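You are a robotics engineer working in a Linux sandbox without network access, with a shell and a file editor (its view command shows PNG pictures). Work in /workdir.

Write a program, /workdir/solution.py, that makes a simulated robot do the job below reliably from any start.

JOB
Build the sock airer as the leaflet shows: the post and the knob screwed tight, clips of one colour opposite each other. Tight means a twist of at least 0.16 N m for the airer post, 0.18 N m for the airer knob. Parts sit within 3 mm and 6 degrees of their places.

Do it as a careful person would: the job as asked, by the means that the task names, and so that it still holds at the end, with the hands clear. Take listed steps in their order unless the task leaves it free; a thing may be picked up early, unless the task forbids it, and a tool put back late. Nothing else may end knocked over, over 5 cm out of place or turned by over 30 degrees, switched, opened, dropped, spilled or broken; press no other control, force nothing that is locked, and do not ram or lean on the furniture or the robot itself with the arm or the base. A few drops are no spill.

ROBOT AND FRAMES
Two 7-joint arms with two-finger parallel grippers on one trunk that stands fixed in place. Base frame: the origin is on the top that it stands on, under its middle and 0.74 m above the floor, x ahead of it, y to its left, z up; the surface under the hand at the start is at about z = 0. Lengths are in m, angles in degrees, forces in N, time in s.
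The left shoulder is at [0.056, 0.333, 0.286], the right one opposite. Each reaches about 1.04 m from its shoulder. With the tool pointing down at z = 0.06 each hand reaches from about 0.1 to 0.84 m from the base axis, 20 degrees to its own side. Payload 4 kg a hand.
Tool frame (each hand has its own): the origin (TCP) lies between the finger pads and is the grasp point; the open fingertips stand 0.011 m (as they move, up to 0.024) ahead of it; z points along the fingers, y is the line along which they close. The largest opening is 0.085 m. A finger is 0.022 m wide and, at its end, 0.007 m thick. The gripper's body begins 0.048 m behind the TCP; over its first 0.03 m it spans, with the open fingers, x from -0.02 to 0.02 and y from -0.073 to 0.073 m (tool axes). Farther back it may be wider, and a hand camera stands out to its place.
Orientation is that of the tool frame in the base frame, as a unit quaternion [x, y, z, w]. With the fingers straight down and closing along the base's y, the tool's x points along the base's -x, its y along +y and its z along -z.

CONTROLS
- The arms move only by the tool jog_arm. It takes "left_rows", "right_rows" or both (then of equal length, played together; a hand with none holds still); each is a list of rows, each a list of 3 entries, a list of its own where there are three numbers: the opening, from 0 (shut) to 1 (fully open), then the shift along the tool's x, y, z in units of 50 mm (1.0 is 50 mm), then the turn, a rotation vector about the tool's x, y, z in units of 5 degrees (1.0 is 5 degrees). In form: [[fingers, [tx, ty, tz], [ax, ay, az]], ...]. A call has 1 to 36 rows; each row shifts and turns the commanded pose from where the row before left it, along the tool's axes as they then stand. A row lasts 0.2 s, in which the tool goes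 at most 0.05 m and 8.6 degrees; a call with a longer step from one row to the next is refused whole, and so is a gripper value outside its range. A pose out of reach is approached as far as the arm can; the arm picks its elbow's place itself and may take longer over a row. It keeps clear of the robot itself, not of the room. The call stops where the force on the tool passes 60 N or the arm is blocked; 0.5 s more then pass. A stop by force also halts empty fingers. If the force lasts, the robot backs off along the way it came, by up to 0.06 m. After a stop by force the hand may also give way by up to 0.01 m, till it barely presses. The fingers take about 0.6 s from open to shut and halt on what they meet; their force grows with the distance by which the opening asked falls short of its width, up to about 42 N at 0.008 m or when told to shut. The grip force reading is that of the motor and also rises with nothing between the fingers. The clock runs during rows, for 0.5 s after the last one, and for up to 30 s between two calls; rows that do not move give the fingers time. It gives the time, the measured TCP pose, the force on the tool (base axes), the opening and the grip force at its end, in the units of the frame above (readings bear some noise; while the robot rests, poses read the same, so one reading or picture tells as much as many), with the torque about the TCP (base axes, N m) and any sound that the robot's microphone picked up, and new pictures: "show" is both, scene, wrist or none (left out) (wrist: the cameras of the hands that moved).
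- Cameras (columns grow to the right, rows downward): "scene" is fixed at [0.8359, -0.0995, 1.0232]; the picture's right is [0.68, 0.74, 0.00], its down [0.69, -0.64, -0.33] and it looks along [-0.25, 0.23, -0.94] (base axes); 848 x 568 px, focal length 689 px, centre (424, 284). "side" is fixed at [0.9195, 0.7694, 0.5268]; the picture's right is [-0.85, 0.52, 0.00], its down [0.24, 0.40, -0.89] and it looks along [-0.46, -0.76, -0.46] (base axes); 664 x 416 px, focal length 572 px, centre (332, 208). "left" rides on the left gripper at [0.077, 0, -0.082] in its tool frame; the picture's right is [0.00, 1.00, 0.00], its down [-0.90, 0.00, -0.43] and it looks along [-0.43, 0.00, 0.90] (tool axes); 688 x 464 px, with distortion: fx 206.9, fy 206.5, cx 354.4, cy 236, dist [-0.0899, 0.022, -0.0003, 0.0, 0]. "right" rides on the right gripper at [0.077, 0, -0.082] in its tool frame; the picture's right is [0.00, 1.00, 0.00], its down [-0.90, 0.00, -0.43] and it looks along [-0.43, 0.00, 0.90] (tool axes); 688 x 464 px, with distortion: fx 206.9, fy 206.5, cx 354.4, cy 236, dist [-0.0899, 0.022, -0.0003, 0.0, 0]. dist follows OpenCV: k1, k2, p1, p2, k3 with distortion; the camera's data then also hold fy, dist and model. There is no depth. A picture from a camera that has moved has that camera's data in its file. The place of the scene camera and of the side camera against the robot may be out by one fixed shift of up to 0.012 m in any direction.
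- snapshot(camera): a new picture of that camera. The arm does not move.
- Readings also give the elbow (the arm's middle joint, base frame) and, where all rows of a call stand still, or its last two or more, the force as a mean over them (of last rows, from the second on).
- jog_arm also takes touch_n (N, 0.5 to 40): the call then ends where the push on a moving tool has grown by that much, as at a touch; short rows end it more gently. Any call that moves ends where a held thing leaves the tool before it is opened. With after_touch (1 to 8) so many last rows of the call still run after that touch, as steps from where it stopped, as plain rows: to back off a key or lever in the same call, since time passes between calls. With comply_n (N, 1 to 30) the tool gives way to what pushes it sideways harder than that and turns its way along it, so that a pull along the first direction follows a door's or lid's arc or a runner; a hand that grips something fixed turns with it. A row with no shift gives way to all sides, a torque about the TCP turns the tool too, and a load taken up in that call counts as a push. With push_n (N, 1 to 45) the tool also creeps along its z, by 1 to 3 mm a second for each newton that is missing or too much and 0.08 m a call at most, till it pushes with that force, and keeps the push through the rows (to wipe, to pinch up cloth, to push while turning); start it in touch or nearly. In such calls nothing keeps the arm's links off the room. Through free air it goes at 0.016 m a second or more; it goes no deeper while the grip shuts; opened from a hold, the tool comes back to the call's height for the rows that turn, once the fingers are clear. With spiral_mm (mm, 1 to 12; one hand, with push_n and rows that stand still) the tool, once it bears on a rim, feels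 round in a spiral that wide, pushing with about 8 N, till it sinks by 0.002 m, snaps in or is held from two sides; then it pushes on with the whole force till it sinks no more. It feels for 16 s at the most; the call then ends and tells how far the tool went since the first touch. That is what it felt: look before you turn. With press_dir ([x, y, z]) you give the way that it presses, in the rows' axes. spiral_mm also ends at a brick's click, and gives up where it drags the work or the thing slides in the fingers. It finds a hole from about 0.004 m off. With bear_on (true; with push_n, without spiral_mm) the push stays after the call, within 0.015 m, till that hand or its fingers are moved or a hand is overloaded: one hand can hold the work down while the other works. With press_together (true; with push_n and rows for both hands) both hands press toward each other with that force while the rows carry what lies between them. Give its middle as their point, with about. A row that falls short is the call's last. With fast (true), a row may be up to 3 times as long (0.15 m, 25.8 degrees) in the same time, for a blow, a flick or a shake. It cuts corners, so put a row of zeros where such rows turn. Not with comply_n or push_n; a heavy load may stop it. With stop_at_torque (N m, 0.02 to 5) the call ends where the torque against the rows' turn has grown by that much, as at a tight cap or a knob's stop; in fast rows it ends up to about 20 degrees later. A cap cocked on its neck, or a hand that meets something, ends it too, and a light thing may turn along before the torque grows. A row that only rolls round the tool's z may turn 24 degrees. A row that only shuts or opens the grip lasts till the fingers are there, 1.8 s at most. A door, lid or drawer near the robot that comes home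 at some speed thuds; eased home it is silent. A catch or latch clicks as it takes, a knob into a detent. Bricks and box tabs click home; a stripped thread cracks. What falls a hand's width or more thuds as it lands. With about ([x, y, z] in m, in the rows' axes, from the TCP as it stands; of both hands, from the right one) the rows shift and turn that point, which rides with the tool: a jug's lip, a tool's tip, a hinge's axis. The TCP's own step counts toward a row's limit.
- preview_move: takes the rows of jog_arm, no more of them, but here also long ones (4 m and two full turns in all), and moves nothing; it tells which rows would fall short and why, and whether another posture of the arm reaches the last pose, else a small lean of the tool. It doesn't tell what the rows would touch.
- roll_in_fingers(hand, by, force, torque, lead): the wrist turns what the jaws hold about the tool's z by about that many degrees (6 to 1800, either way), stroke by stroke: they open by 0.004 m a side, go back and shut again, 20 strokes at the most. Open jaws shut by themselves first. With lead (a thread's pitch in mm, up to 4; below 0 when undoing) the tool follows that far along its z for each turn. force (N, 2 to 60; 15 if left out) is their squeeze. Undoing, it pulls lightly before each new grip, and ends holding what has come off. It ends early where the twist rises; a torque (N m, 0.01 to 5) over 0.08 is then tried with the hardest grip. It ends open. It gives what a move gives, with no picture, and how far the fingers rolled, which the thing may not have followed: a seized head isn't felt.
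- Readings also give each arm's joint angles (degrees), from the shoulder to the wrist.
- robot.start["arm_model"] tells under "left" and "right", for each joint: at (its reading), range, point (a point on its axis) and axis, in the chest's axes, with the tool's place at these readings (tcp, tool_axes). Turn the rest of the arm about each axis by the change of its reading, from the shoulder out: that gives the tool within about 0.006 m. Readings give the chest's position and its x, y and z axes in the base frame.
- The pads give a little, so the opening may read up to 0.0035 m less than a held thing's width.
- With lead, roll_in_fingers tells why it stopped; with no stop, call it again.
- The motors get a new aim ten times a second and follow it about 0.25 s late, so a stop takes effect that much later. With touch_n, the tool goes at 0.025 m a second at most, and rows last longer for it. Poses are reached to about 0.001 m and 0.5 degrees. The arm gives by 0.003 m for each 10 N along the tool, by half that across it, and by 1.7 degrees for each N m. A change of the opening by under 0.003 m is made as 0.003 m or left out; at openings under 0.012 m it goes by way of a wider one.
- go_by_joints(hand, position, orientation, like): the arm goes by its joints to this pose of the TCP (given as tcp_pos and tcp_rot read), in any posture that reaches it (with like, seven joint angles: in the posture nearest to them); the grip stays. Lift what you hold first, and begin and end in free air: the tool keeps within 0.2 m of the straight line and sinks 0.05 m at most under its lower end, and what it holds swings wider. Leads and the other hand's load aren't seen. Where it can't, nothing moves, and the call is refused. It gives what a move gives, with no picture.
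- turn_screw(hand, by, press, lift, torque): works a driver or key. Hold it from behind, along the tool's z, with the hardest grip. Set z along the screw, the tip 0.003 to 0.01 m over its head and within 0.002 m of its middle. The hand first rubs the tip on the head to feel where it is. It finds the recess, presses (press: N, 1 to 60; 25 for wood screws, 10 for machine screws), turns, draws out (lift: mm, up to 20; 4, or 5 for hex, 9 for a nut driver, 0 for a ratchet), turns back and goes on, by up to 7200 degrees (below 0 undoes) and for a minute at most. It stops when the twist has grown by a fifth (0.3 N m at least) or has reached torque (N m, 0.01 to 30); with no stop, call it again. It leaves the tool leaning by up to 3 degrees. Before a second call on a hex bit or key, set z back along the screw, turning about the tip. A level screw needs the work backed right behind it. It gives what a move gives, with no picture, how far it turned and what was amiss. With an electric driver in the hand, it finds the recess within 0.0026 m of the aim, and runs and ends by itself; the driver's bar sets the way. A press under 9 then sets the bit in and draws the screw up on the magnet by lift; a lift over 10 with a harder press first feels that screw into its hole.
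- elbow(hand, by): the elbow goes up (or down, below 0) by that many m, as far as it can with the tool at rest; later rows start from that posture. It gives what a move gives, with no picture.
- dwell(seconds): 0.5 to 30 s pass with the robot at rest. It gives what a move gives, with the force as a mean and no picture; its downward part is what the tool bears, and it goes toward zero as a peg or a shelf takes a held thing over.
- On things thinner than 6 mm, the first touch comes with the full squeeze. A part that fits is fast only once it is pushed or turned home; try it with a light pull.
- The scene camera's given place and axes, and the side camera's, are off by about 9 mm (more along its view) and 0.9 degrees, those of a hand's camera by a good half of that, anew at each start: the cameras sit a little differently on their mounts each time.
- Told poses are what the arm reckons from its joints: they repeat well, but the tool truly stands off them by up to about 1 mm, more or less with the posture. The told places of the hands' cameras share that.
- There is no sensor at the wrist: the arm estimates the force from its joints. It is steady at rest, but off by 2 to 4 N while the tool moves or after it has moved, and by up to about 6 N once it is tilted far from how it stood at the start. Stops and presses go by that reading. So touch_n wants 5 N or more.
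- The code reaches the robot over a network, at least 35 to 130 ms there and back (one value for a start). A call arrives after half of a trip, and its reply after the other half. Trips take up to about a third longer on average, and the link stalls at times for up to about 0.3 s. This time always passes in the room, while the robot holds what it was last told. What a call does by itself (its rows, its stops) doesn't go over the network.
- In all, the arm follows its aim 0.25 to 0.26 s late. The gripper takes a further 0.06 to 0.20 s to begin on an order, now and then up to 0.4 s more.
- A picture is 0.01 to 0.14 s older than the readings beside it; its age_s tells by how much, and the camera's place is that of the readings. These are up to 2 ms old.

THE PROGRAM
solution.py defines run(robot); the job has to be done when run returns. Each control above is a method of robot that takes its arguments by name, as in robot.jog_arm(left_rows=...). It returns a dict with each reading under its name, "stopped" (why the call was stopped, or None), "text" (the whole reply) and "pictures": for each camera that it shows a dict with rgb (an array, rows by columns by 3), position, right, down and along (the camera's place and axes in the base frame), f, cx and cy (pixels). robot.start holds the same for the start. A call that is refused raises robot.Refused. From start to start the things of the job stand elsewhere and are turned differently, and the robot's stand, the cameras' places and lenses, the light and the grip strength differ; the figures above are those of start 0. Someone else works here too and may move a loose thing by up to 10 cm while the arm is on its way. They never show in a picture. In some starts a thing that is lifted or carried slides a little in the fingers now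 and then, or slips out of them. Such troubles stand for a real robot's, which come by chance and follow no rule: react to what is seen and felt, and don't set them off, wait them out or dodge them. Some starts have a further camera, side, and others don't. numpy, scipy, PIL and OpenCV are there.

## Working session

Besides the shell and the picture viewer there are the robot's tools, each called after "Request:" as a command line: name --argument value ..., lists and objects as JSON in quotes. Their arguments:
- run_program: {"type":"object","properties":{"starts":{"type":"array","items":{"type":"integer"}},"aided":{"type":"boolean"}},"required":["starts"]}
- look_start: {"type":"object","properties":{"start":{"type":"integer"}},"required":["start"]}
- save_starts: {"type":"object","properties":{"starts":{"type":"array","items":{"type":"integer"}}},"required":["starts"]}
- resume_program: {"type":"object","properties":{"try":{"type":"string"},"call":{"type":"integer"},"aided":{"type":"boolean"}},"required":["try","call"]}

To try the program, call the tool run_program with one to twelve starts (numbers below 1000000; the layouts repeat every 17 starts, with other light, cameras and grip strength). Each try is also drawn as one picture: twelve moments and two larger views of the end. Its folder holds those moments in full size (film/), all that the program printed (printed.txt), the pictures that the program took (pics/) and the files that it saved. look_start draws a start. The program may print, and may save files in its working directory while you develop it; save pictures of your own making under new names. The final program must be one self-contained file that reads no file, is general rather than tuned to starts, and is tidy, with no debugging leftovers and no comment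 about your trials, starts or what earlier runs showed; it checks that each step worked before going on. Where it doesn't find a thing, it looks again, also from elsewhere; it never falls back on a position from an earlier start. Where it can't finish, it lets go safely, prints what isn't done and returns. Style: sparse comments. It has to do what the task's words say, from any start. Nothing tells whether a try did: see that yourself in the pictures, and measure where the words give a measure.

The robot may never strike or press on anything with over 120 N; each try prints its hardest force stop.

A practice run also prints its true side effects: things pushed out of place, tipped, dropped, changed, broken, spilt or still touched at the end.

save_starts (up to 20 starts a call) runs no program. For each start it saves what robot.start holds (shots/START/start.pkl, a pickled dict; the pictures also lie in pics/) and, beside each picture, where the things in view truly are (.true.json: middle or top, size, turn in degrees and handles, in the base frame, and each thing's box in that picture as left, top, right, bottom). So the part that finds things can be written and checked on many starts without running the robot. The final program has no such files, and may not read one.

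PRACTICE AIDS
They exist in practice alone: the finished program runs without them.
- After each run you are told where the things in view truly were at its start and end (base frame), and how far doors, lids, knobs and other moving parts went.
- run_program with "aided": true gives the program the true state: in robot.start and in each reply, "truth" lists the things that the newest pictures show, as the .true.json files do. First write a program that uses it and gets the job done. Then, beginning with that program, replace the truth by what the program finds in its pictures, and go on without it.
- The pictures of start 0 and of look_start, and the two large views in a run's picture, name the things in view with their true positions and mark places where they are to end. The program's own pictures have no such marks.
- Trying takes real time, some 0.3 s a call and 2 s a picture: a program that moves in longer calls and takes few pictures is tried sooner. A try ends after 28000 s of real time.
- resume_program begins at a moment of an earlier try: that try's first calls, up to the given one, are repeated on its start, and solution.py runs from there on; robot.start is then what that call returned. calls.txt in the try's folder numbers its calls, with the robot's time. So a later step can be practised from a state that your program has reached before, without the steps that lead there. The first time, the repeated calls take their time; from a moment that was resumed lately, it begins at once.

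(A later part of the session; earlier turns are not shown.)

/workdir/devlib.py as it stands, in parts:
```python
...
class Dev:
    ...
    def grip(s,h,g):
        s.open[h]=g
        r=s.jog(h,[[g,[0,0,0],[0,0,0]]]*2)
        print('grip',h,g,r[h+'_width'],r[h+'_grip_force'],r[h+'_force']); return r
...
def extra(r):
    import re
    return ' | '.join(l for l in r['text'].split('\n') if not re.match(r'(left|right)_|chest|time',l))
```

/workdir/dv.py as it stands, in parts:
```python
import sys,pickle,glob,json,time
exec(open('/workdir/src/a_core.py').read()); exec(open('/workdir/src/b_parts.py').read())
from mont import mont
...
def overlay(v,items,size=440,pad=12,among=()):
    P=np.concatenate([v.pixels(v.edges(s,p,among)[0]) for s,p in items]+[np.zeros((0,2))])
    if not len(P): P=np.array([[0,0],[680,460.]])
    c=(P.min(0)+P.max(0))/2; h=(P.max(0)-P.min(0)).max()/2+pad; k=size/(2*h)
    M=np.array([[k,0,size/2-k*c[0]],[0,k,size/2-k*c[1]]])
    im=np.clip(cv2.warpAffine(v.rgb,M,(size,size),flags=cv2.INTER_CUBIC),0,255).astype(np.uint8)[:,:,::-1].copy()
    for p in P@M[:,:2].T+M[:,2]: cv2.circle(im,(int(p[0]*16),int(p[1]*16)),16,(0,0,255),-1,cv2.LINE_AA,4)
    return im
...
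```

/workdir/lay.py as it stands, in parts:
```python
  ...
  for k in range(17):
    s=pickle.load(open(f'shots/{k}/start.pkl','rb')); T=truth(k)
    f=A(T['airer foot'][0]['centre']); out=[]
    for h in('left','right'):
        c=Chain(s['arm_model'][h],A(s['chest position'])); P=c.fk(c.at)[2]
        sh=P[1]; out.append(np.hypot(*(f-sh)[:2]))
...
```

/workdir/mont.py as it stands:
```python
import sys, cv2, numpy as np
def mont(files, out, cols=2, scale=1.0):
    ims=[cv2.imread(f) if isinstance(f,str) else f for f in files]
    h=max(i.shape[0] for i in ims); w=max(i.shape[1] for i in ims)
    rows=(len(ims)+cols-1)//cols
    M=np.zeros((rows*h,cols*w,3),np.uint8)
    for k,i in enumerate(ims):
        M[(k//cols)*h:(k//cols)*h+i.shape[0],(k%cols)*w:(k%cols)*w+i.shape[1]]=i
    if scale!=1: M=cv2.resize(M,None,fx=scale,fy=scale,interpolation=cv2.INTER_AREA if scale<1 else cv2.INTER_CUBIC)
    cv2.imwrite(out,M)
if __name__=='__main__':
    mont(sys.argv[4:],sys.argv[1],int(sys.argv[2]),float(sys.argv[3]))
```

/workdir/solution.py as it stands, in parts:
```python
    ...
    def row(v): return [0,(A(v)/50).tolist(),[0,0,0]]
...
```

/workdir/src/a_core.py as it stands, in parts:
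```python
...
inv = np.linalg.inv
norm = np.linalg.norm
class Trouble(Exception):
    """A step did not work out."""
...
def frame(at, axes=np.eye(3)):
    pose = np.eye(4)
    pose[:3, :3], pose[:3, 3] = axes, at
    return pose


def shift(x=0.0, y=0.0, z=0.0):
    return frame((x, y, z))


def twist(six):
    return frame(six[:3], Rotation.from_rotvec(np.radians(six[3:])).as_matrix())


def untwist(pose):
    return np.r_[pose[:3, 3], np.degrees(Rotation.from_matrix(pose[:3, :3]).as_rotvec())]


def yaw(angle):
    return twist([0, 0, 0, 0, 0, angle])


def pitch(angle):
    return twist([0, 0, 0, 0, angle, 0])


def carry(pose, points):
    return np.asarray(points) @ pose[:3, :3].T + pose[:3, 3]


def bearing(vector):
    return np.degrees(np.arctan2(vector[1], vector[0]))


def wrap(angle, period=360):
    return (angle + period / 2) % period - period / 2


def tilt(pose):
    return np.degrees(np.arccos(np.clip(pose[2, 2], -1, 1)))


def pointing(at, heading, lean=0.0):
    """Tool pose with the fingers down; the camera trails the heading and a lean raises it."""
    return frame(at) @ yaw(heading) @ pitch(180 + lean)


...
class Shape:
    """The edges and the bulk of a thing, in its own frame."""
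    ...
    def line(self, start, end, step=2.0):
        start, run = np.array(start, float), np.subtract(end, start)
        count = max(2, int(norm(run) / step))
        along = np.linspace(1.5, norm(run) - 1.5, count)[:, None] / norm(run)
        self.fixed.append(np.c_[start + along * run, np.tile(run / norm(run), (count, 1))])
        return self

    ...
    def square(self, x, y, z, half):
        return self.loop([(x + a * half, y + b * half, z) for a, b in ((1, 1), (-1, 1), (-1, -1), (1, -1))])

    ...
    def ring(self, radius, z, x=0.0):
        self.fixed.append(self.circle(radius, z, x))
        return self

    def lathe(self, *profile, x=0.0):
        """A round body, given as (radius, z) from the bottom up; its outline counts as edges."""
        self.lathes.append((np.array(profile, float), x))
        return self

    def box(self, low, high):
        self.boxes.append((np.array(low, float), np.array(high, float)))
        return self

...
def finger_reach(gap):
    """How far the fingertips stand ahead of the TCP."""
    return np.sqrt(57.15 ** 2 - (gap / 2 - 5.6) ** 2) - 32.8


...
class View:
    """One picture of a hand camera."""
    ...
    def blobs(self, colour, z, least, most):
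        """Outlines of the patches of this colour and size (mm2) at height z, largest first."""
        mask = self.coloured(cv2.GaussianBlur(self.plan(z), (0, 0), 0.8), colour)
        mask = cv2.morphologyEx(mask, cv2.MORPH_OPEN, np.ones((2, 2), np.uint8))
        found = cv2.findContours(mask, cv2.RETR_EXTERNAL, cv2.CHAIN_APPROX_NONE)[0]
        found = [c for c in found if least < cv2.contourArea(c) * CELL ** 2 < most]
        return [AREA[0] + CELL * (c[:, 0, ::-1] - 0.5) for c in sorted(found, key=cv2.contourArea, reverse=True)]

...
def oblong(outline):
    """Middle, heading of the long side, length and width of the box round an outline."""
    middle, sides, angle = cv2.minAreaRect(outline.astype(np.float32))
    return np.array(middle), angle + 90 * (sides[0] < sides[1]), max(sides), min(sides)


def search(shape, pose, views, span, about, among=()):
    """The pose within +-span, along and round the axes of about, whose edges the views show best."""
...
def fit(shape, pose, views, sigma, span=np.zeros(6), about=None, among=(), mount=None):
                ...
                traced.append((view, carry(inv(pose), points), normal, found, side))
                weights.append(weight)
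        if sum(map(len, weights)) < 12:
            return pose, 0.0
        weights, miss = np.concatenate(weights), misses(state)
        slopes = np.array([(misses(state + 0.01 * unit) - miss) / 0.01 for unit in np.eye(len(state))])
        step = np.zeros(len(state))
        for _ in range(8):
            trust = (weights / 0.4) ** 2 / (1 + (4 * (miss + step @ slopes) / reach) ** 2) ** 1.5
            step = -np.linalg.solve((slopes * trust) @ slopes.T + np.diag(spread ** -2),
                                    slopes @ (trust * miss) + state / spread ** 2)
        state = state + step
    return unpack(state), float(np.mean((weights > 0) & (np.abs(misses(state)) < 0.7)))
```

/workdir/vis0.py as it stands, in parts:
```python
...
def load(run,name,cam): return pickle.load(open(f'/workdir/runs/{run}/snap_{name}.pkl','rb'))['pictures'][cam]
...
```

View /workdir/view/a.png

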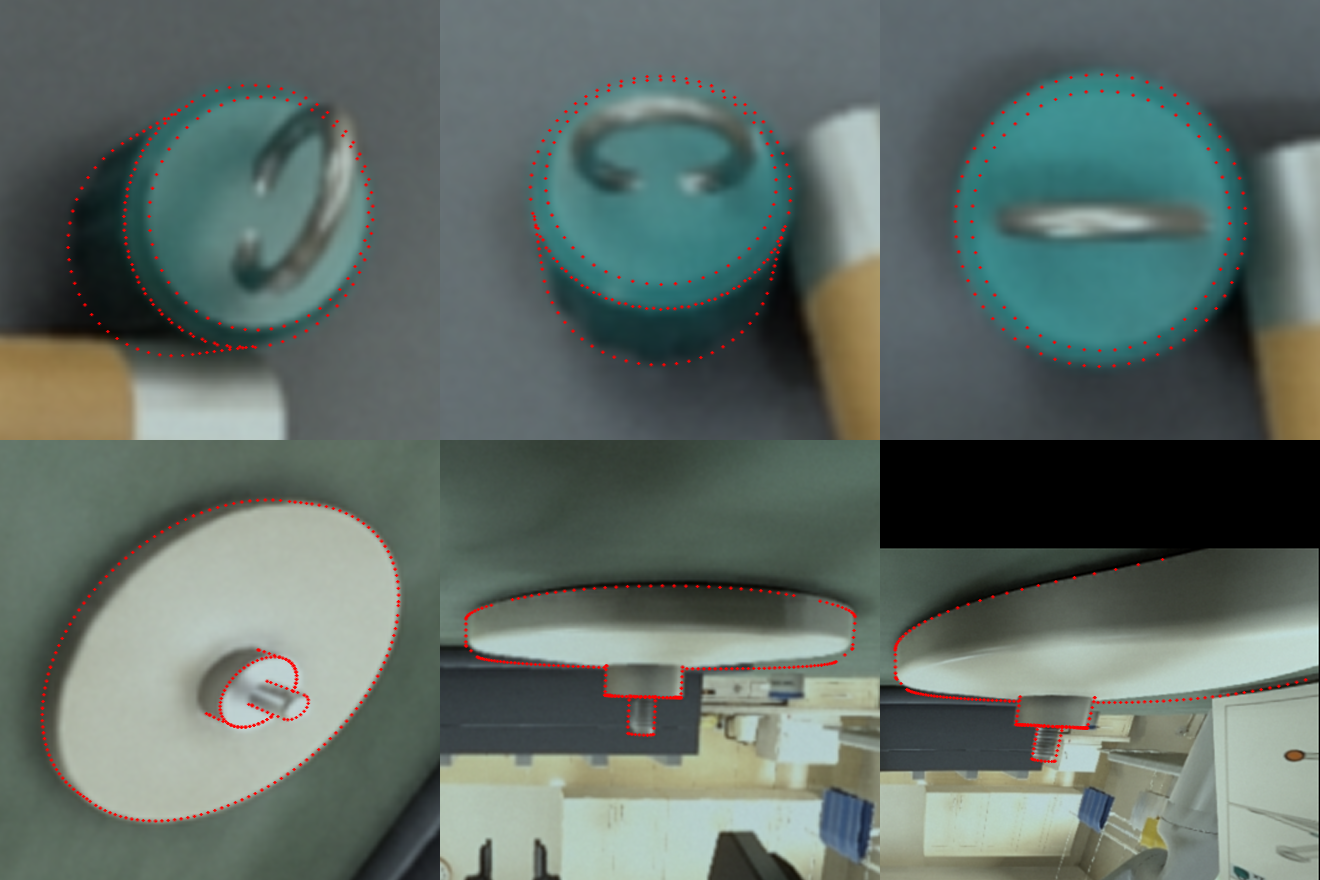

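```bash
cd /workdir && python3 - <<'E'
s=open('src/a_core.py').read()
s=s.replace("""            trust = (weights / 0.4) ** 2 / (1 + (4 * (miss + step @ slopes) / reach) ** 2) ** 1.5
""","""            trust = 500 / len(miss) * weights ** 2 / (1 + (4 * (miss + step @ slopes) / reach) ** 2) ** 1.5
""")
s=s.replace("trust = 500 / len(miss)","trust = 500 * len(traced) / len(miss)")
open('src/a_core.py','w').write(s)
import pickle,numpy as np
s=pickle.load(open('shots/0/start.pkl','rb'))
for h in('left','right'): print(s['arm_model'][h]['axis'][6],s['arm_model'][h]['at'],s['arm_model'][h]['range'][6])
for k in range(17):
    s=pickle.load(open(f'shots/{k}/start.pkl','rb')); print(np.round(s['left_tcp_pos'],2),np.round(s['left_joint angles']),np.round(s['right_tcp_pos'],2),np.round(s['right_joint angles']))
E
cat > src/b_parts.py <<'E'


# ---------------------------------------------------------------- the parts, z up from their bottom

FLOOR, RACK = 4, 74
STUD_TOP, BOSS, COLLAR, SPINDLE_TOP, POST_TOP = 42, 28, 118, 156, 172
SOCKET, EYE = 18, 85

FOOT_PROFILE = [(62, 0), (64, 2), (64, 11.5), (61, 14.5), (14, 16.5), (14, BOSS)]
POST_PROFILE = [(10.5, 0), (11, 0.5), (11, 68.2), (14.8, 68.2), (14.8, 88.5), (13.5, 90), (6, 90), (6, 126.7),
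                (4.7, 128), (3.7, 128), (3.7, 144)]
FOOT = Shape().lathe(*FOOT_PROFILE, (4.7, BOSS), (4.7, STUD_TOP)).ring(14, BOSS)
POST = Shape().lathe(*POST_PROFILE).ring(11, 18)
STAND = Shape().lathe(*FOOT_PROFILE, *((r, z + BOSS) for r, z in POST_PROFILE))
HUB = Shape().box((-28, -28, 0), (28, 28, 20)).square(0, 0, 20, 28).square(0, 0, 20, 6.3)
for corner in ((1, 0), (0, 1), (-1, 0), (0, -1)):
    HUB.square(SOCKET * corner[0], SOCKET * corner[1], 20, 5.3)
DISC = Shape().lathe((26.8, 0), (26.8, 8.8), (26, 10)).ring(6.25, 10)
KNOB = Shape().lathe((14.8, 0), (14.9, 18.7), (13.1, 21)).ring(13.1, 21)
CLIP = Shape().lathe((13, 66), (13, 76), (11.5, 78)).ring(11.5, 78)
ARM = Shape().box((-6, -6.5, 18), (74, 6.5, 28)).box((-5, -5, 0), (5, 5, 18)).lathe((14, 18), (14, 28), x=EYE)
ARM.ring(9.5, 28, EYE).line((-6, -6.5, 28), (-6, 6.5, 28)).line((-5, -5, 0), (-5, 5, 0))
for side in (-1, 1):
    ARM.line((-6, 6.5 * side, 28), (72, 6.5 * side, 28)).line((-5, 5 * side, 0), (-5, 5 * side, 18))
E
cat > src/c_hand.py <<'E'


# ---------------------------------------------------------------- moving

CLEAR = 235  # TCP height at which empty fingers pass over everything
FULL_GAP = 85


def heading_of(tool):
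    return bearing(tool[:2, 1]) - 90


class Hand:
    def __init__(self, robot, side):
        self.robot, self.side = robot, side
        self.mount, self.opening = np.zeros(6), 1.0
        self.read(robot.start)
        self.aim = self.pose
        model = robot.start['arm_model'][side]
        self.shoulder = 1000 * np.add(model['point'][1], robot.start['chest position'])
        self.roll_sign = -np.sign(np.dot(model['axis'][6], model['tool_axes'][2]))
        self.first_pose, self.first_joints = self.pose, self.joints

    def read(self, reply):
        def get(name):
            return np.array(reply[f'{self.side}_{name}'], float)

        self.pose = frame(1000 * get('tcp_pos'), Rotation.from_quat(get('tcp_rot')).as_matrix())
        self.gap, self.joints = 1000 * get('width'), get('joint angles')
        self.force, self.torque, self.stopped = get('force'), get('torque'), reply['stopped']

    def call(self, control, **arguments):
        """Runs a control after which the commanded pose is only known from the readings."""
        try:
            reply = getattr(self.robot, control)(**arguments)
        except self.robot.Refused as refusal:
            raise Trouble(f'{control} was refused: {refusal}') from refusal
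        self.read(reply)
        self.aim = self.pose
        return reply

    def play(self, poses, **options):
        """Goes through the poses, one a row. True if nothing stopped the hand."""
        for start in range(0, len(poses), 36):
            rows, aim = [], self.aim
            for pose in poses[start:start + 36]:
                step = untwist(inv(aim) @ pose)
                rows.append([self.opening, (step[:3] / 50).tolist(), (step[3:] / 5).tolist()])
                aim = pose
            self.call('jog_arm', **{f'{self.side}_rows': rows}, **options)
            if self.stopped:
                return False
            lag = untwist(inv(aim) @ self.pose)
            if norm(lag[:3]) < 1.5 and norm(lag[3:]) < 1 and 'push_n' not in options:
                self.aim = aim @ twist(0.3 * lag)
        return True

    def wrist_roll(self, start, roll, goal, turn):
        """About where the last joint ends when the tool turns by so much on its way."""
        swing = wrap(bearing(goal[:3, 3] - self.shoulder) - bearing(start[:3, 3] - self.shoulder))
        return roll + self.roll_sign * (turn - swing)

    def strain(self, goal):
        """How far from its middle the last joint stands at this pose."""
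        turn = heading_of(goal) - heading_of(self.first_pose)
        return abs(wrap(self.wrist_roll(self.first_pose, self.first_joints[6], goal, turn)))

    def reaches(self, goal):
        return norm(carry(goal, (0, 0, -310)) - self.shoulder) < 712

    def path(self, start, goal, stride=45.0):
        turn = wrap(heading_of(goal) - heading_of(start))
        roll = self.wrist_roll(start, self.joints[6], goal, turn)
        if abs(roll) > 178 and abs(turn) > 3:
            turn -= 360 * self.roll_sign * np.sign(roll)
        rest = untwist(inv(yaw(turn) @ start) @ goal)[3:]
        run = goal[:3, 3] - start[:3, 3]
        count = int(max(1, np.ceil(norm(run) / stride), np.ceil((abs(turn) + norm(rest)) / 8.3)))
        return [frame(start[:3, 3] + part * run, (yaw(part * turn) @ start @ twist([0, 0, 0, *part * rest]))[:3, :3])
                for part in np.arange(1, count + 1) / count]

    def is_at(self, goal, slack=2.0):
        off = untwist(inv(goal) @ self.pose)
        return norm(off[:3]) < slack and norm(off[3:]) < 0.75 * slack

    def move(self, goal, stride=45.0):
        """A straight move through free air."""
        for _ in range(3):
            if not self.play(self.path(self.aim, goal, stride)):
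                raise Trouble(f'the {self.side} hand was stopped: {self.stopped}')
            if self.is_at(goal):
                return
        raise Trouble(f'the {self.side} hand does not get where it should')

    def raised(self, pose, height):
        return shift(z=max(0, height - pose[2, 3])) @ pose

    def rise(self, height, stride=45.0):
        if self.pose[2, 3] < height - 2:
            self.move(self.raised(self.aim, height), stride)

    def travel(self, goal, height=CLEAR):
        """Up to a safe height, across, and down to the goal."""
        self.rise(height)
        above = self.raised(goal, height)
        if not self.play(self.path(self.aim, above)):
            raise Trouble(f'the {self.side} hand was stopped: {self.stopped}')
        if not self.is_at(above, 12) or abs(self.joints[6]) > 171 or self.joints[5] < -15:
            self.untangle(above)
        if not self.is_at(goal):
            self.move(goal)

    def untangle(self, goal):
        like = self.first_joints.copy()
        like[6] = wrap(self.wrist_roll(self.first_pose, like[6], goal, heading_of(goal) - heading_of(self.first_pose)))
        self.call('go_by_joints', hand=self.side, position=(goal[:3, 3] / 1000).tolist(),
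                  orientation=Rotation.from_matrix(goal[:3, :3]).as_quat().tolist(), like=like.tolist())

    def feel(self, goal, stride, push=6):
        """Moves gently toward the goal. True if it got there without touching anything."""
        return self.play(self.path(self.aim, goal, stride), touch_n=push)

    def set_gap(self, gap):
        self.opening = float(np.clip(gap / FULL_GAP, 0, 1))
        self.play([self.aim] * 2)

    def snap(self):
        return View(self.robot.snapshot(camera=self.side)['pictures'][self.side], self.pose, self.gap, self.mount)

    def over(self, point, distance, heading, lead=0.12):
        """The upright tool pose that puts the camera this far above a point."""
        tool = pointing(point, heading) @ shift(-77 + lead * distance, 0, 82 - distance)
        inward = np.r_[(self.shoulder - tool[:3, 3])[:2], 0]
        while not self.reaches(tool) and norm((tool[:3, 3] - self.shoulder)[:2]) > 300:
            tool = frame(5 * inward / norm(inward)) @ tool
        return tool

    def easy_heading(self, point, headings=range(0, 360, 15)):
        """Of these headings, the nearest one that leaves the wrist room to turn."""
        def effort(heading):
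            return abs(wrap(heading - heading_of(self.pose))) + 9 * max(0, self.strain(pointing(point, heading)) - 125)

        return min(headings, key=effort)

    def look(self, point, distance, heading=None, height=CLEAR, lead=0.12):
        heading = self.easy_heading(point) if heading is None else heading
        self.travel(self.over(point, distance, heading, lead), height)
        return self.snap()

    def park(self):
        self.travel(pointing((430, np.sign(self.shoulder[1]) * 480, 280), self.easy_heading((430, self.shoulder[1], 0))))
E
```

```text
[0.0015, -0.0003, -1.0] [-53.27, 33.71, -81.56, 102.27, 34.65, 75.06, 143.32] [-175.0, 175.0]
[-0.0008, -0.0001, 1.0] [10.96, 36.21, -28.71, 72.25, 17.05, 75.63, 140.9] [-175.0, 175.0]
[0.43 0.33 0.25] [-53.  34. -82. 102.  35.  75. 143.] [ 0.54 -0.09  0.24] [ 11.  36. -29.  72.  17.  76. 141.]
[0.46 0.29 0.35] [-42.  26. -73.  84.  25.  88. 149.] [ 0.43 -0.18  0.32] [-12.  17. -46.  89.  12.  79. 145.]
[0.55 0.43 0.25] [  20.   37.   56.   80.  -30.   79. -144.] [ 0.45 -0.11  0.32] [  8.  22. -32.  81.  11.  80. 140.]
[0.41 0.21 0.34] [  1.  10. -22.  91.   4.  80. 157.] [ 0.44 -0.12  0.34] [  6.  20. -32.  79.  11.  84. 142.]
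[0.32 0.72 0.28] [ -67.   24.  -16.   83.    7.   74. -130.] [ 0.46 -0.04  0.24] [ 26.  29. -17.  81.   9.  71. 136.]
[0.38 0.26 0.31] [-50.  32. -96. 101.  32.  84. 129.] [ 0.45 -0.1   0.28] [ 10.  24. -31.  84.  12.  76. 138.]
[0.47 0.41 0.32] [  12.   15.   31.   88.   -8.   79. -160.] [ 0.46 -0.06  0.24] [ 20.  28. -22.  84.  11.  70. 137.]
[0.39 0.24 0.35] [-43.  34. -99.  92.  34.  93. 124.] [ 0.37 -0.07  0.33] [ 47.  13.   9.  88.  -2.  79. 142.]
[0.33 0.71 0.27] [ -68.   25.  -21.   83.    9.   74. -134.] [ 0.44 -0.14  0.26] [ -0.  22. -38.  93.  14.  70. 139.]
[0.52 0.34 0.28] [-30.  28. -45.  84.  20.  76. 164.] [ 0.37 -0.08  0.33] [ 29.  13. -14.  87.   3.  80. 138.]
[0.47 0.4  0.25] [  32.   24.   60.   98.  -22.   70. -147.] [ 0.38 -0.02  0.34] [ 44.  18.  -1.  79.   0.  83. 136.]
[0.46 0.29 0.26] [134. -51.  80.  99.  50.  92. 123.] [ 0.37 -0.09  0.35] [ 24.  12. -18.  86.   4.  82. 138.]
[0.45 0.38 0.3 ] [118. -45.  80.  96.  44.  92. 141.] [ 0.38 -0.01  0.34] [ 46.  19.   1.  77.  -0.  83. 135.]
[0.43 0.16 0.34] [ -0.  16. -34.  84.   9.  82. 146.] [ 0.49 -0.24  0.32] [-27.  32. -67.  81.  29.  86. 142.]
[0.42 0.18 0.25] [ -7.  19. -38.  99.  13.  66. 145.] [ 0.47 -0.27  0.35] [-35.  30. -73.  80.  28.  90. 144.]
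[0.47 0.42 0.28] [  35.   28.   71.   94.  -26.   78. -140.] [ 0.38 -0.02  0.3 ] [ 42.  20.  -4.  84.   1.  76. 134.]
[0.45 0.5  0.25] [   5.   22.   39.   96.  -14.   68. -142.] [ 0.5  -0.34  0.25] [-40.  35. -64.  91.  32.  75. 151.]
```

```bash
cd /workdir && python3 - <<'E'
s=open('src/c_hand.py').read()
a=s.index("    def wrist_roll("); b=s.index("    def reaches(")
s=s[:a]+'''    def outward(self, point):
        return bearing(np.subtract(point[:2], self.shoulder[:2]))

    def wrist_roll(self, tool):
        """About where the last joint stands at this pose."""
        return wrap(180 + self.roll_sign * (heading_of(tool) - self.outward(tool[:3, 3])))

'''+s[b:]
s=s.replace('''        roll = self.wrist_roll(start, self.joints[6], goal, turn)
        if abs(roll) > 178 and abs(turn) > 3:
''','''        roll = self.joints[6] + wrap(self.wrist_roll(goal) - self.wrist_roll(start))
        if abs(roll) > 185 and abs(turn) > 12:
''')
s=s.replace('''        like[6] = wrap(self.wrist_roll(self.first_pose, like[6], goal, heading_of(goal) - heading_of(self.first_pose)))
''','''        like[6] = wrap(self.wrist_roll(goal) - like[4])
''')
s=s.replace("self.first_pose, self.first_joints = self.pose, self.joints","self.first_joints = self.joints")
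s=s.replace('''            return abs(wrap(heading - heading_of(self.pose))) + 9 * max(0, self.strain(pointing(point, heading)) - 125)
''','''            roll = self.wrist_roll(pointing(point, heading))
            return abs(roll - self.wrist_roll(self.pose)) + 9 * max(0, abs(roll) - 105)
''')
s=s.replace(" or self.joints[5] < -15:"," or (self.joints[5] < 0 and tilt(above) > 170):")
s=s.replace('''        self.travel(pointing((430, np.sign(self.shoulder[1]) * 480, 280), self.easy_heading((430, self.shoulder[1], 0))))
''','''        place = (450, np.sign(self.shoulder[1]) * 490, 280)
        self.travel(pointing(place, self.easy_heading(place)), 280)
''')
open('src/c_hand.py','w').write(s)
E
cat > src/d_job.py <<'E'


# ---------------------------------------------------------------- finding

SLIDING = (6, 6, 0.5, 0, 0, 0)
TURNING = (6, 6, 0.5, 0, 0, 6)


def place(xy, z, heading=0.0):
    return frame((xy[0], xy[1], z)) @ yaw(heading)


def best(found, least):
    """The poses among (pose, support) that are supported well enough, the best first."""
    return [pose for pose, support in sorted(found, key=lambda item: -item[1]) if support > least]


def spot_round(view, shape, colour, z, top, sizes, among=()):
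    found = [fit(shape, place(oblong(blob)[0], z), [view], (9, 9, 1, 0, 0, 0), (12, 12, 0, 0, 0, 0), among=among)
             for blob in view.blobs(colour, z + top, *sizes)[:6]]
    return best(found, 0.4)


def spot_hub(view, z=FLOOR, among=()):
    found = [fit(HUB, place(oblong(blob)[0], z), [view], (9, 9, 6, 0, 0, 30), (15, 15, 0, 0, 0, 45), among=among)
             for blob in view.blobs('teal', z + 20, 1300, 7000)[:3]]
    return best(found, 0.55)


def lying(pose):
    return tilt(pose) > 45


def refit_post(view, pose, span=5):
    if not lying(pose):
        return fit(POST, pose, [view], (9, 9, 2, 0, 0, 0), (2 * span, 2 * span, 0, 0, 0, 0))
    about = frame(carry(pose, (0, 0, 60))) @ yaw(bearing(pose[:2, 2]))
    return fit(POST, pose, [view], (9, 9, 0.5, 0, 1, 9), (1.5 * span, span, 0, 0, 0, 1.5 * span), about)


def spot_post(view):
    guesses = []
    for blob in view.blobs('wood', 19, 500, 3500)[:3]:
        middle, heading = oblong(blob)[:2]
        guesses += [place(middle, 17.3, heading + flip) @ pitch(87) @ shift(z=-43) for flip in (0, 180)]
    guesses += [place(oblong(blob)[0], FLOOR) for blob in view.blobs('wood', FLOOR + 43, 80, 2500)[:3]]
    return best([refit_post(view, guess, 7) for guess in guesses], 0.45)


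def refit_knob(view, pose, span=4):
    if not lying(pose):
        return fit(KNOB, pose, [view], SLIDING, (span, span, 0, 0, 0, 0))
    about = frame(carry(pose, (0, 0, 10)))
    return fit(KNOB, pose, [view], (6, 6, 0.5, 0, 0, 20), (span, span, 0, 0, 0, 25), about)


def spot_knob(view):
    guesses = []
    for blob in view.blobs('teal', 22, 250, 1800)[:3]:
        middle = oblong(blob)[0]
        guesses += [place(middle, FLOOR)]
        guesses += [place(middle, FLOOR + 15, heading) @ pitch(90) @ shift(z=-10) for heading in range(0, 360, 45)]
    return best([refit_knob(view, guess, 6) for guess in guesses], 0.4)


def spot_arms(view):
    found = []
    for blob in view.blobs('white', RACK + 10, 700, 3200)[:8]:
        middle, heading, length, _ = oblong(blob)
        if 85 < length < 130:
            guesses = [place(middle, RACK - 18, heading + flip) @ shift(-46.5) for flip in (0, 180)]
            found.append(max((fit(ARM, guess, [view], TURNING, (6, 6, 0, 0, 0, 9), guess @ shift(46.5))
                              for guess in guesses), key=lambda item: item[1]))
    return best(found, 0.5)


def obstacles(view, own):
    """Points on the tray's rim and on the outlines of the parts other than the one at own."""
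    points = [np.zeros((1, 2))]
    for tray in view.blobs('grey', 15, 25000, 80000):
        corners = cv2.boxPoints(cv2.minAreaRect(tray.astype(np.float32)))
        corners += 3 * (corners.mean(0) - corners) / norm(corners[0] - corners.mean(0))
        points += [np.linspace(a, b, 100) for a, b in zip(corners, np.roll(corners, 1, 0))]
    for colour in ('teal', 'yellow', 'wood'):
        points += [blob for blob in view.blobs(colour, 18, 200, 7000)
                   if cv2.pointPolygonTest(blob.astype(np.float32), tuple(map(float, own[:2])), True) < -3]
    return np.concatenate(points)


def room(tool, gap, points):
    """How far the fingers stay from the nearest of these points."""
    tips = place(carry(tool, (0, 0, finger_reach(gap) - 6)), 0, heading_of(tool))
    x, y = np.abs(carry(inv(tips), np.c_[points, 0 * points[:, 0]])[:, :2]).T
    return np.maximum(x - 13, np.abs(y - gap / 2 - 2) - 6).min()


# ---------------------------------------------------------------- the job

POST_TRAY, MIDDLE, ARM_TRAY = (510, -280), (490, 0), (510, 300)


class Job:
    def __init__(self, robot):
        self.left, self.right = Hand(robot, 'left'), Hand(robot, 'right')
        self.axis = np.array(MIDDLE, float)
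        self.hub_heading = 0.0
        self.built = []

    def standing(self):
        """What is built so far, where it now stands."""
        return [(shape, place(self.axis, 0) @ pose) for shape, pose in self.built]

    def find(self, hand, name, spot, near, z=0):
        """Looks for a thing from one place after another; gives the view and the poses found."""
        for aside in ((0, 0), (-50, 90), (-50, -90), (60, 0)):
            view = hand.look((*np.add(near[:2], aside), z), max(317 - z, 190))
            poses = spot(view)
            if poses:
                return view, poses
        raise Trouble(f'{name} is nowhere to be seen')

    def calibrate(self, hand, hub, lowest, among=()):
        """Finds how the hand's camera sits on its mount, from several views of the hub."""
        top, back = carry(hub, (0, 0, 20)), hand.outward(hub[:3, 3]) + 180
        hand.mount[:] = 0
        views, seen = [], []
        plan = [(-90, 0, 0.35, 0), (0, 0, 0.0, 0.3), (0, 120, 0.35, -0.2), (90, 0, 0.1, 0)]
        for turn, higher, lead, aside in plan[::1 if hand.wrist_roll(hand.pose) * hand.roll_sign < 0 else -1]:
            distance = lowest + 82 - top[2] + higher
            point = top + carry(yaw(back + turn), (0, aside * distance, 0))
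            views.append(hand.look(point, distance, back + turn, lowest, lead))
            pose, support = fit(HUB, hub, views[-1:], (15, 15, 9, 0, 0, 5), (18, 18, 9, 0, 0, 0), among=among)
            if support < 0.5:
                raise Trouble('the hub is not where it was')
            seen.append(pose[:3, 3] - hub[:3, 3])
        system = np.concatenate([np.c_[np.eye(3)[:, :2], -view.told[:3, :3]] for view in views])
        solution = np.linalg.lstsq(system, np.concatenate(seen), rcond=None)[0]
        hand.mount[:3] = solution[2:]
        hub, support = fit(HUB, shift(*solution[:2]) @ hub, views, (5, 5, 0.3, 0, 0, 5), among=among, mount=hand.mount)
        if support < 0.75:
            raise Trouble('the views of the hub do not agree')
        return hub

    def prepare_right(self):
        self.left.park()
        hub = self.find(self.right, 'the hub', spot_hub, POST_TRAY)[1][0]
        self.calibrate(self.right, place(hub[:2, 3], FLOOR, bearing(hub[:2, 0])), 185)

    def prepare_left(self):
        self.right.park()
        hub = self.find(self.left, 'the hub', lambda view: spot_hub(view, COLLAR), self.axis, COLLAR + 20)[1][0]
        self.axis = hub[:2, 3]
        self.note_hub(self.calibrate(self.left, place(self.axis, COLLAR, bearing(hub[:2, 0])), 200, self.standing()))

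    def note_hub(self, hub):
        self.axis = hub[:2, 3]
        self.hub_heading += wrap(bearing(hub[:2, 0]) - self.hub_heading, 90)

    # ------------------------------------------------------------ taking and setting

    def grasp(self, hand, tool, width, slack, height):
        """Closes the fingers at this pose. False if something was in their way."""
        hand.set_gap(width + slack)
        hand.travel(shift(z=28) @ tool, height)
        if not hand.feel(tool, 4, 7) and hand.pose[2, 3] > tool[2, 3] + 2:
            hand.rise(height)
            return False
        hand.set_gap(0)
        if not width - 4.5 < hand.gap < width + 2:
            hand.set_gap(width + slack)
            hand.rise(height)
            raise Trouble('the fingers did not close on the part')
        return True

    def take(self, hand, pose, grips, height, points=None):
        """Takes a part by the first of the grips (tool, width, slack) that has room; gives its pose in the tool."""
        if points is not None:
            grips = sorted(grips, key=lambda grip: -min(1.5, room(grip[0], grip[1] + grip[2], points)))
        for tool, width, slack in grips[:3]:
            if self.grasp(hand, tool, width, slack, height):
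                held = inv(hand.pose) @ pose
                hand.move(shift(z=25) @ hand.aim, 8)
                return held
        raise Trouble('the fingers find no room beside the part')

    def in_hand(self, view, shape, held, among=()):
        """The held part's pose in the tool, also after it has slid between the pads."""
        pads = view.tool @ shift(z=15)
        kept, support = fit(shape, view.tool @ held, [view], (0.7, 0.7, 0.7, 0.7, 0.7, 0.7), about=pads, among=among)
        slid, better = fit(shape, view.tool @ held, [view], (5, 0.7, 5, 0.7, 5, 0.7), (10, 0, 12, 0, 10, 0), pads, among)
        if max(support, better) < 0.35:
            raise Trouble('the part is not in the fingers as it should be')
        return inv(view.tool) @ (slid if better > support + 0.06 else kept)

    def set_in(self, hand, shape, held, seat, entry, heading, locate):
        """Lowers the held part onto its seat, which it begins to enter so far above it."""
        def tool_at(height):
            tool = shift(z=height) @ seat() @ inv(held)
            if heading is None:
                return tool
            pivot = frame(seat()[:3, 3])
            return pivot @ yaw(heading - heading_of(tool)) @ inv(pivot) @ tool

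        top = max([STUD_TOP] + [POST_TOP] * bool(self.built))
        hover = tool_at(max(entry, top - seat()[2, 3]) + 14)
        back = 77 if tilt(hover) > 160 else -150
        hand.travel(frame(carry(yaw(heading_of(hover)), (back, 0, 0))) @ hover, hover[2, 3])
        view = hand.snap()
        locate(view, [(shape, view.tool @ held)], 8)
        held = self.in_hand(view, shape, held, self.standing())
        hand.move(tool_at(max(entry, top - seat()[2, 3]) + 14), 25)
        hand.move(tool_at(entry + 9), 10)
        hand.feel(tool_at(entry + 5), 0.5)
        view = hand.snap()
        held = self.in_hand(view, shape, held, self.standing())
        hand.move(tool_at(entry + 4), 0.5)
        hand.feel(tool_at(entry - 4), 0.4)
        if not hand.stopped:
            hand.feel(tool_at(-5), 1.0)
        depth = (hand.pose @ held)[2, 3] - seat()[2, 3]
        note('depth', depth, hand.stopped, hand.force, hand.pose[:2, 3] - tool_at(0)[:2, 3])
        if depth > 2.5:
            down = hand.pose[:3, :3].T @ (0, 0, -1)
            reply = hand.call('jog_arm', **{f'{hand.side}_rows': [[0, [0, 0, 0], [0, 0, 0]]] * 5}, push_n=8, spiral_mm=2.5,
                              press_dir=down.tolist())
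            depth = (hand.pose @ held)[2, 3] - seat()[2, 3]
            note('spiral', depth, hand.stopped, hand.force, hand.pose[:2, 3] - tool_at(0)[:2, 3], reply)
        view = hand.snap()
        held = self.in_hand(view, shape, held, self.standing())
        depth = (hand.pose @ held)[2, 3] - seat()[2, 3]
        note('seen depth', depth, tilt(hand.pose @ held))
        if depth > 2.5:
            raise Trouble('the part does not go in')

    def let_go(self, hand, slack, height):
        hand.set_gap(hand.gap + slack)
        hand.aim = hand.pose
        hand.move(shift(z=25) @ hand.aim, 10)
        hand.rise(height)

    def locator(self, shape, z):
        def locate(view, among, span):
            pose = place(self.axis, z, self.hub_heading)
            turning = shape is HUB
            pose, support = fit(shape, pose, [view], TURNING if turning else SLIDING, (span, span, 0, 0, 0, span * turning),
                                among=among + self.standing())
            if support < 0.4:
                raise Trouble('the airer is not where it was')
            self.axis = pose[:2, 3]
            if turning:
                self.note_hub(pose)
        return locate

    # ------------------------------------------------------------ the steps

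    def set_post(self):
        hand = self.right
        self.axis = self.find(hand, 'the foot', lambda view: spot_round(view, FOOT, 'white', 0, 12, (6000, 17000)),
                              self.axis)[1][0][:2, 3]
        view, (pose, *_) = self.find(hand, 'the post', spot_post, POST_TRAY)
        points = obstacles(view, carry(pose, (0, 0, 43)))
        if lying(pose):
            pose = refit_post(hand.look(carry(pose, (0, 0, 65)), 170), pose)[0]
            grips = []
            for along, width in ((79, 30), (46, 22), (38, 22), (30, 22)):
                x, y, _ = carry(pose, (0, 0, along))
                tool = pointing((x, y, FLOOR + 6.5), bearing(-pose[:2, 2]), -25) @ shift(z=-finger_reach(width))
                grips.append((frame(carry(yaw(heading_of(tool)), (4, 0, 0))) @ tool, width, 7))
            held = self.take(hand, pose, grips, 110, points)
            hand.rise(200)
            heading = -100
        else:
            heading = hand.easy_heading(pose[:3, 3])
            pose = refit_post(hand.look(carry(pose, (0, 0, 90)), 175, heading, lead=0.3), pose)[0]
            held = self.take(hand, pose, [(pointing(carry(pose, (0, 0, 99)), heading), 30, 16)], 190)
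            heading = hand.easy_heading(self.axis.tolist() + [0])
        self.set_in(hand, POST, held, lambda: place(self.axis, BOSS + 5), 9, heading, self.locator(FOOT, 0))
        self.let_go(hand, 16, CLEAR)

    def screw(self, hand, tool, width):
        if not self.grasp(hand, tool, width, 14, CLEAR):
            raise Trouble('the fingers cannot get round the part')
        for _ in range(4):
            reply = hand.call('roll_in_fingers', hand=hand.side, by=1440, force=20, torque=0.12, lead=1.5)
            note('roll', hand.pose[:3, 3], reply)
            if hand.stopped and 'twist' in hand.stopped:
                break
        hand.opening = float(hand.gap / FULL_GAP)

    def screw_post(self):
        hand = self.right
        heading = hand.outward(self.axis) + 180
        view = hand.look((*self.axis, COLLAR), 170, heading)
        self.locator(STAND, 0)(view, [], 8)
        self.screw(hand, pointing((*self.axis, COLLAR + 5 + 9), heading), 30)
        hand.set_gap(42)
        hand.feel(pointing((*self.axis, POST_TOP - 48 - 12), heading), 1.5, 14)
        note('palm', hand.pose[:3, 3], hand.force, hand.stopped)
        hand.set_gap(0)
        t0 = hand.torque
        hand.play([hand.aim @ yaw(a) for a in np.arange(1, 37) * 1.5], stop_at_torque=0.35)
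        note('tight', heading_of(hand.pose) - heading, hand.force, t0, hand.torque, hand.stopped)
        self.let_go(hand, 16, CLEAR)
        self.built.append((STAND, np.eye(4)))

    def set_hub(self):
        hand = self.right
        view, (pose, *_) = self.find(hand, 'the hub', spot_hub, POST_TRAY)
        points = obstacles(view, pose[:3, 3])
        pose = place(pose[:2, 3], FLOOR, bearing(pose[:2, 0]))
        headings = [hand.easy_heading(pose[:3, 3], bearing(pose[:2, 0]) + np.array([k, k + 180])) for k in (0, 90)]
        pose = fit(HUB, pose, [hand.look(carry(pose, (0, 0, 20)), 150, headings[0], 90)], TURNING, (5, 5, 0, 0, 0, 5))[0]
        headings = [h + wrap(bearing(pose[:2, 0]) - h, 90) for h in headings]
        grips = [(pointing(carry(pose, (0, 0, 3 + finger_reach(56))), h), 56, 9) for h in headings]
        held = self.take(hand, pose, grips, 80, points)
        self.hub_heading = self.left.outward(self.axis) + 45
        heading = hand.easy_heading((*self.axis, 0), self.hub_heading + np.arange(0, 360, 90))
        self.set_in(hand, HUB, held, lambda: place(self.axis, COLLAR), SPINDLE_TOP - COLLAR, heading, self.locator(STAND, 0))
        self.let_go(hand, 14, CLEAR)

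    def set_arm(self, number):
        hand = self.left
        pose = min(self.find(hand, 'an arm', spot_arms, ARM_TRAY, RACK)[1], key=lambda pose: pose[0, 3])
        heading = bearing(pose[:2, 0])
        view = hand.look(carry(pose, (30, 0, 28)), 140, heading, 130, 0.2)
        pose = fit(ARM, pose, [view], TURNING, (4, 4, 0, 0, 0, 0))[0]
        tool = pointing(carry(pose, (5, 0, 19.3 + finger_reach(13))), bearing(pose[:2, 0]))
        held = self.take(hand, pose, [(tool, 13, 12)], 130)

        def seat():
            return place(self.axis, COLLAR + 2, self.hub_heading + 90 * number) @ shift(SOCKET)

        self.set_in(hand, ARM, held, seat, 18, None, self.locator(HUB, COLLAR))
        self.let_go(hand, 8, CLEAR)
        self.built.append((ARM, inv(place(self.axis, 0)) @ seat()))

    def set_disc(self):
        hand = self.right
        self.left.park()
        view, (pose, *_) = self.find(hand, 'the lock disc', lambda v: spot_round(v, DISC, 'yellow', FLOOR, 10, (1200, 3800)),
                                     POST_TRAY)
        points = obstacles(view, pose[:3, 3])
        heading = hand.easy_heading(pose[:3, 3])
        pose = fit(DISC, pose, [hand.look(carry(pose, (0, 0, 10)), 150, heading, 80)], SLIDING, (5, 5, 0, 0, 0, 0))[0]
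        headings = [hand.easy_heading(pose[:3, 3], (heading + k, heading + k + 180)) for k in range(0, 180, 30)]
        grips = [(pointing(carry(pose, (0, 0, 1.3 + finger_reach(54))), h), 54, 9) for h in headings]
        held = self.take(hand, pose, grips, 80, points)
        heading = hand.easy_heading((*self.axis, 0), self.hub_heading + np.arange(45, 360, 90))
        self.set_in(hand, DISC, held, lambda: place(self.axis, COLLAR + 30), SPINDLE_TOP - COLLAR - 30, heading,
                    self.locator(HUB, COLLAR))
        self.let_go(hand, 14, CLEAR)

    def set_knob(self):
        hand = self.right
        view, (pose, *_) = self.find(hand, 'the knob', spot_knob, POST_TRAY)
        points = obstacles(view, carry(pose, (0, 0, 10)))
        heading = hand.easy_heading(pose[:3, 3])
        pose = spot_knob(hand.look(carry(pose, (0, 0, 15)), 140, heading, 80))[0]
        if lying(pose):
            x, y, _ = carry(pose, (0, 0, 12))
            tool = pointing((x, y, FLOOR + 8), bearing(-pose[:2, 2]), -35) @ shift(z=-finger_reach(30))
            held = self.take(hand, pose, [(frame(carry(yaw(heading_of(tool)), (4, 0, 0))) @ tool, 30, 12)], 100)
            hand.rise(CLEAR)
            heading = -100
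        else:
            headings = [hand.easy_heading(pose[:3, 3], (heading + k, heading + k + 180)) for k in range(0, 180, 30)]
            grips = [(pointing(carry(pose, (0, 0, 3 + finger_reach(30))), h), 30, 12) for h in headings]
            held = self.take(hand, pose, grips, 80, points)
            heading = hand.easy_heading((*self.axis, 0))
        self.set_in(hand, KNOB, held, lambda: place(self.axis, COLLAR + 45), 9, heading, self.locator(DISC, COLLAR + 30))
        self.let_go(hand, 14, CLEAR)

    def screw_knob(self):
        hand = self.right
        heading = hand.outward(self.axis) + 180
        view = hand.look((*self.axis, COLLAR + 40), 150, heading)
        self.locator(DISC, COLLAR + 30)(view, [(KNOB, place(self.axis, COLLAR + 45))], 8)
        self.screw(hand, pointing((*self.axis, COLLAR + 45 + 3 + finger_reach(30)), heading), 30)
        hand.set_gap(0)
        t0 = hand.torque
        hand.play([hand.aim @ yaw(a) for a in np.arange(1, 37) * 1.5], stop_at_torque=0.35)
        note('tight', heading_of(hand.pose) - heading, hand.force, t0, hand.torque, hand.stopped)
        self.let_go(hand, 16, CLEAR)
        hand.park()

    def set_clip(self, number, colour):
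        hand = self.left
        hub = self.find(hand, 'the lock disc', lambda v: spot_round(v, DISC, 'yellow', COLLAR + 30, 10, (800, 3800)), self.axis, 158)
        self.axis = hub[1][0][:2, 3]
        view = hub[0]
        arm = place(self.axis, COLLAR + 2, self.hub_heading + 90 * number) @ shift(SOCKET)
        arm = fit(ARM, arm, [view], (1, 1, 1, 0, 0, 30), (0, 0, 0, 0, 0, 44), place(self.axis, 0),
                  [(DISC, place(self.axis, COLLAR + 30))])[0]
        self.hub_heading = bearing(arm[:2, 0]) - 90 * number
        eye = [carry(arm, (EYE, 0, 0))]
        pose = self.find(hand, f'a {colour} clip', lambda v: spot_round(v, CLIP, colour, RACK - 66, 78, (300, 1100)),
                         ARM_TRAY, RACK)[1][0]
        heading = hand.outward(pose[:3, 3]) + 180
        pose = fit(CLIP, pose, [hand.look(carry(pose, (0, 0, 78)), 140, heading, 130)], SLIDING, (4, 4, 0, 0, 0, 0))[0]
        tool = pointing(carry(pose, (0, 0, 67.3)), heading, 20) @ shift(-11, 0, -finger_reach(26))
        tool = frame(carry(yaw(heading), (0, 0, 0))) @ tool
        held = self.take(hand, pose, [(tool, 26, 10)], 130)

    def build(self):
        for step in self.steps():
            step()

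    def steps(self):
        return [self.prepare_right, self.set_post, self.screw_post, self.set_hub, self.prepare_left,
                *(lambda n=n: self.set_arm(n) for n in range(4)), self.set_disc, self.set_knob, self.screw_knob]
E
cat > dev.py <<'E'
# development harness: runs src/*.py with logging, saved views and checkpoints
import sys,glob,pickle,re,time,traceback,os
import numpy as np
sys.path.insert(0,'/workdir')
np.set_printoptions(precision=2,suppress=True,linewidth=220)
G={}
def load(root='/workdir/src'):
    for f in sorted(glob.glob(root+'/[a-z]_*.py')): exec(compile(open(f).read(),f,'exec'),G)
    return G
LOG=[]; STATE={'calls':0,'time':0,'pics':0}
def extra(r): return ' | '.join(l for l in r['text'].split('\n') if l and not re.match(r'(left|right)_|chest|time',l))[:400]
def fmt(a):
    if isinstance(a,dict): return extra(a)
    if isinstance(a,(float,np.floating)): return f'{a:.2f}'
    return str(a)
def log(*a):
    LOG.append(f"[{STATE['calls']} t{STATE['time']:.0f} p{STATE['pics']}] "+' '.join(map(fmt,a)))
    open('log.txt','a').write(LOG[-1]+'\n')
class Wrap:
    def __init__(s,r): s._r=r; s.start=r.start; s.Refused=r.Refused
    def __getattr__(s,n):
        f=getattr(s._r,n)
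        def g(**k):
            STATE['calls']+=1; r=f(**k); STATE['time']=r.get('time',STATE['time'])
            if n!='snapshot':
                h='left' if 'left_rows' in k or k.get('hand')=='left' else 'right'
                o={a:b for a,b in k.items() if 'rows' not in a and a not in('hand','position','orientation','like','press_dir')}
                log('   ',n,h[0],len(k.get(h+'_rows',[])),o or '',np.array(r[h+'_tcp_pos'])*1000,'F',r[h+'_force'],'Tz',r[h+'_torque'][2],'w',round(r[h+'_width']*1000,1),'q',np.round(r[h+'_joint angles']).astype(int),r['stopped'] or '',*( [r] if re.search('sound|heard|thud|click|crack',r['text']) else []))
            else: STATE['last']=r
            return r
        return g
def instrument():
    G['note']=lambda *a:log('NOTE',*a)
    H=G['Hand']; snap=H.snap
    def mysnap(self):
        v=snap(self); STATE['pics']+=1; v.n=STATE['pics']; p=dict(STATE['last']['pictures'][self.side]); p.pop('rgb')
        pickle.dump(dict(pic=p,jpg=G['cv2'].imencode('.png',STATE['last']['pictures'][self.side]['rgb'])[1],tool=self.pose,gap=self.gap,mount=self.mount.copy(),side=self.side,truth=STATE['last'].get('truth')),open(f'v{v.n:03d}.pkl','wb')); return v
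    H.snap=mysnap
    fit=G['fit']; names={id(v):k for k,v in G.items() if isinstance(v,G['Shape'])}
    def myfit(shape,pose,views,sigma,*a,**k):
        p,s=fit(shape,pose,views,sigma,*a,**k); d=G['untwist'](np.linalg.inv(pose)@p)
        log('  fit',names.get(id(shape)),[v.n for v in views],f'{s:.2f}',p[:3,3],'tilt',G['tilt'](p),'hd',G['bearing'](p[:2,0]),'d',d,*(['mount',k['mount']] if k.get('mount') is not None else []))
        FITS.append((names.get(id(shape)),[v.n for v in views],p,s,pose)); return p,s
    G['fit']=myfit
FITS=[]
def pack(job):
    names={id(v):k for k,v in G.items() if isinstance(v,G['Shape'])}
    d={k:v for k,v in job.__dict__.items() if k not in('left','right','built')}
    d['built']=[(names[id(s)],p) for s,p in getattr(job,'built',[])]
    d['hands']={h:{k:getattr(getattr(job,h),k) for k in('mount','opening','first_joints','aim')} for h in('left','right')}
    return d
def make(robot,ck=None):
    load(); instrument()
    if ck:
        st=pickle.load(open(ck,'rb')); am=st['arm_model']; r=robot.dwell(seconds=0.5); r['arm_model']=am; robot.start=r
        STATE['calls']=st['calls']+1
    w=Wrap(robot); job=G['Job'](w)
    if ck:
        d=st['job']
        for h,v in d.pop('hands').items(): getattr(job,h).__dict__.update(v)
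        b=d.pop('built'); job.__dict__.update(d)
        if b: job.built=[(G[n],p) for n,p in b]
    return job,w
def checkpoint(job,w,name):
    pickle.dump(dict(job=pack(job),calls=STATE['calls'],arm_model=w.start['arm_model']),open(f'ck_{name}.pkl','wb'))
def main(robot,first=0,last=99,ck=None,after=None):
    job,w=make(robot,ck)
    try:
        for i,step in enumerate(job.steps()):
            if first<=i<=last:
                checkpoint(job,w,i); log('STEP',i); step()
            if i==last+1: checkpoint(job,w,i); log('STEP',i)
        if after: after(job,w)
    except Exception as e:
        log('FAIL',repr(e),traceback.format_exc().split('\n')[-7:-1] if not isinstance(e,G['Trouble']) else [l.strip()[-40:] for l in traceback.format_exc().split('\n') if 'File' in l])
    pickle.dump(FITS,open('fits.pkl','wb'))
    print('\n'.join(l for l in LOG if re.search('FAIL',l))); print(LOG[-1][:100])
E
cat > solution.py <<'E'
import sys; sys.path.insert(0,'/workdir')
import dev
def run(robot): dev.main(robot)
E
cat >> dv.py <<'E'
def rundir(n): return glob.glob(f'/workdir/runs/{int(n):03d}_*')[0]
def view(run,n,mount=None):
    d=pickle.load(open(f'{rundir(run)}/v{n:03d}.pkl','rb')); p=d['pic']; p['rgb']=cv2.imdecode(d['jpg'],1)
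    v=View(p,d['tool'],d['gap'],d['mount'] if mount is None else mount); v.n=n; v.raw=p['rgb']; v.truth=d.get('truth'); return v
def fits(run): return pickle.load(open(f'{rundir(run)}/fits.pkl','rb'))
def show(run,ns,cols=3,size=440,out='view/a.png',pad=25):
    F=fits(run); ims=[]
    for n in ns:
        v=view(run,abs(n)); L={}
        for name,vs,p,s,_ in F:
            if abs(n) in vs and (name not in L or s>=L[name][1]-.06): L[name]=(p,s)
        im=overlay(v,[(globals()[k],p) for k,(p,s) in L.items()] if n>0 else [],size,pad)
        cv2.putText(im,f'{abs(n)} '+' '.join(f'{k} {s:.2f}' for k,(p,s) in L.items()),(4,16),0,.5,(0,255,255),1); ims.append(im)
    mont(ims,out,cols)
if __name__=='__main__': show(sys.argv[1],[int(a) for a in sys.argv[2:]])
E
sed -i "s#^exec(open('/workdir/src/a_core.py').*#for _f in sorted(glob.glob('/workdir/src/[a-z]_*.py')): exec(compile(open(_f).read(),_f,'exec'))#" dv.py
python3 -c "import dev; dev.load()"
```

```text
(no output)
```

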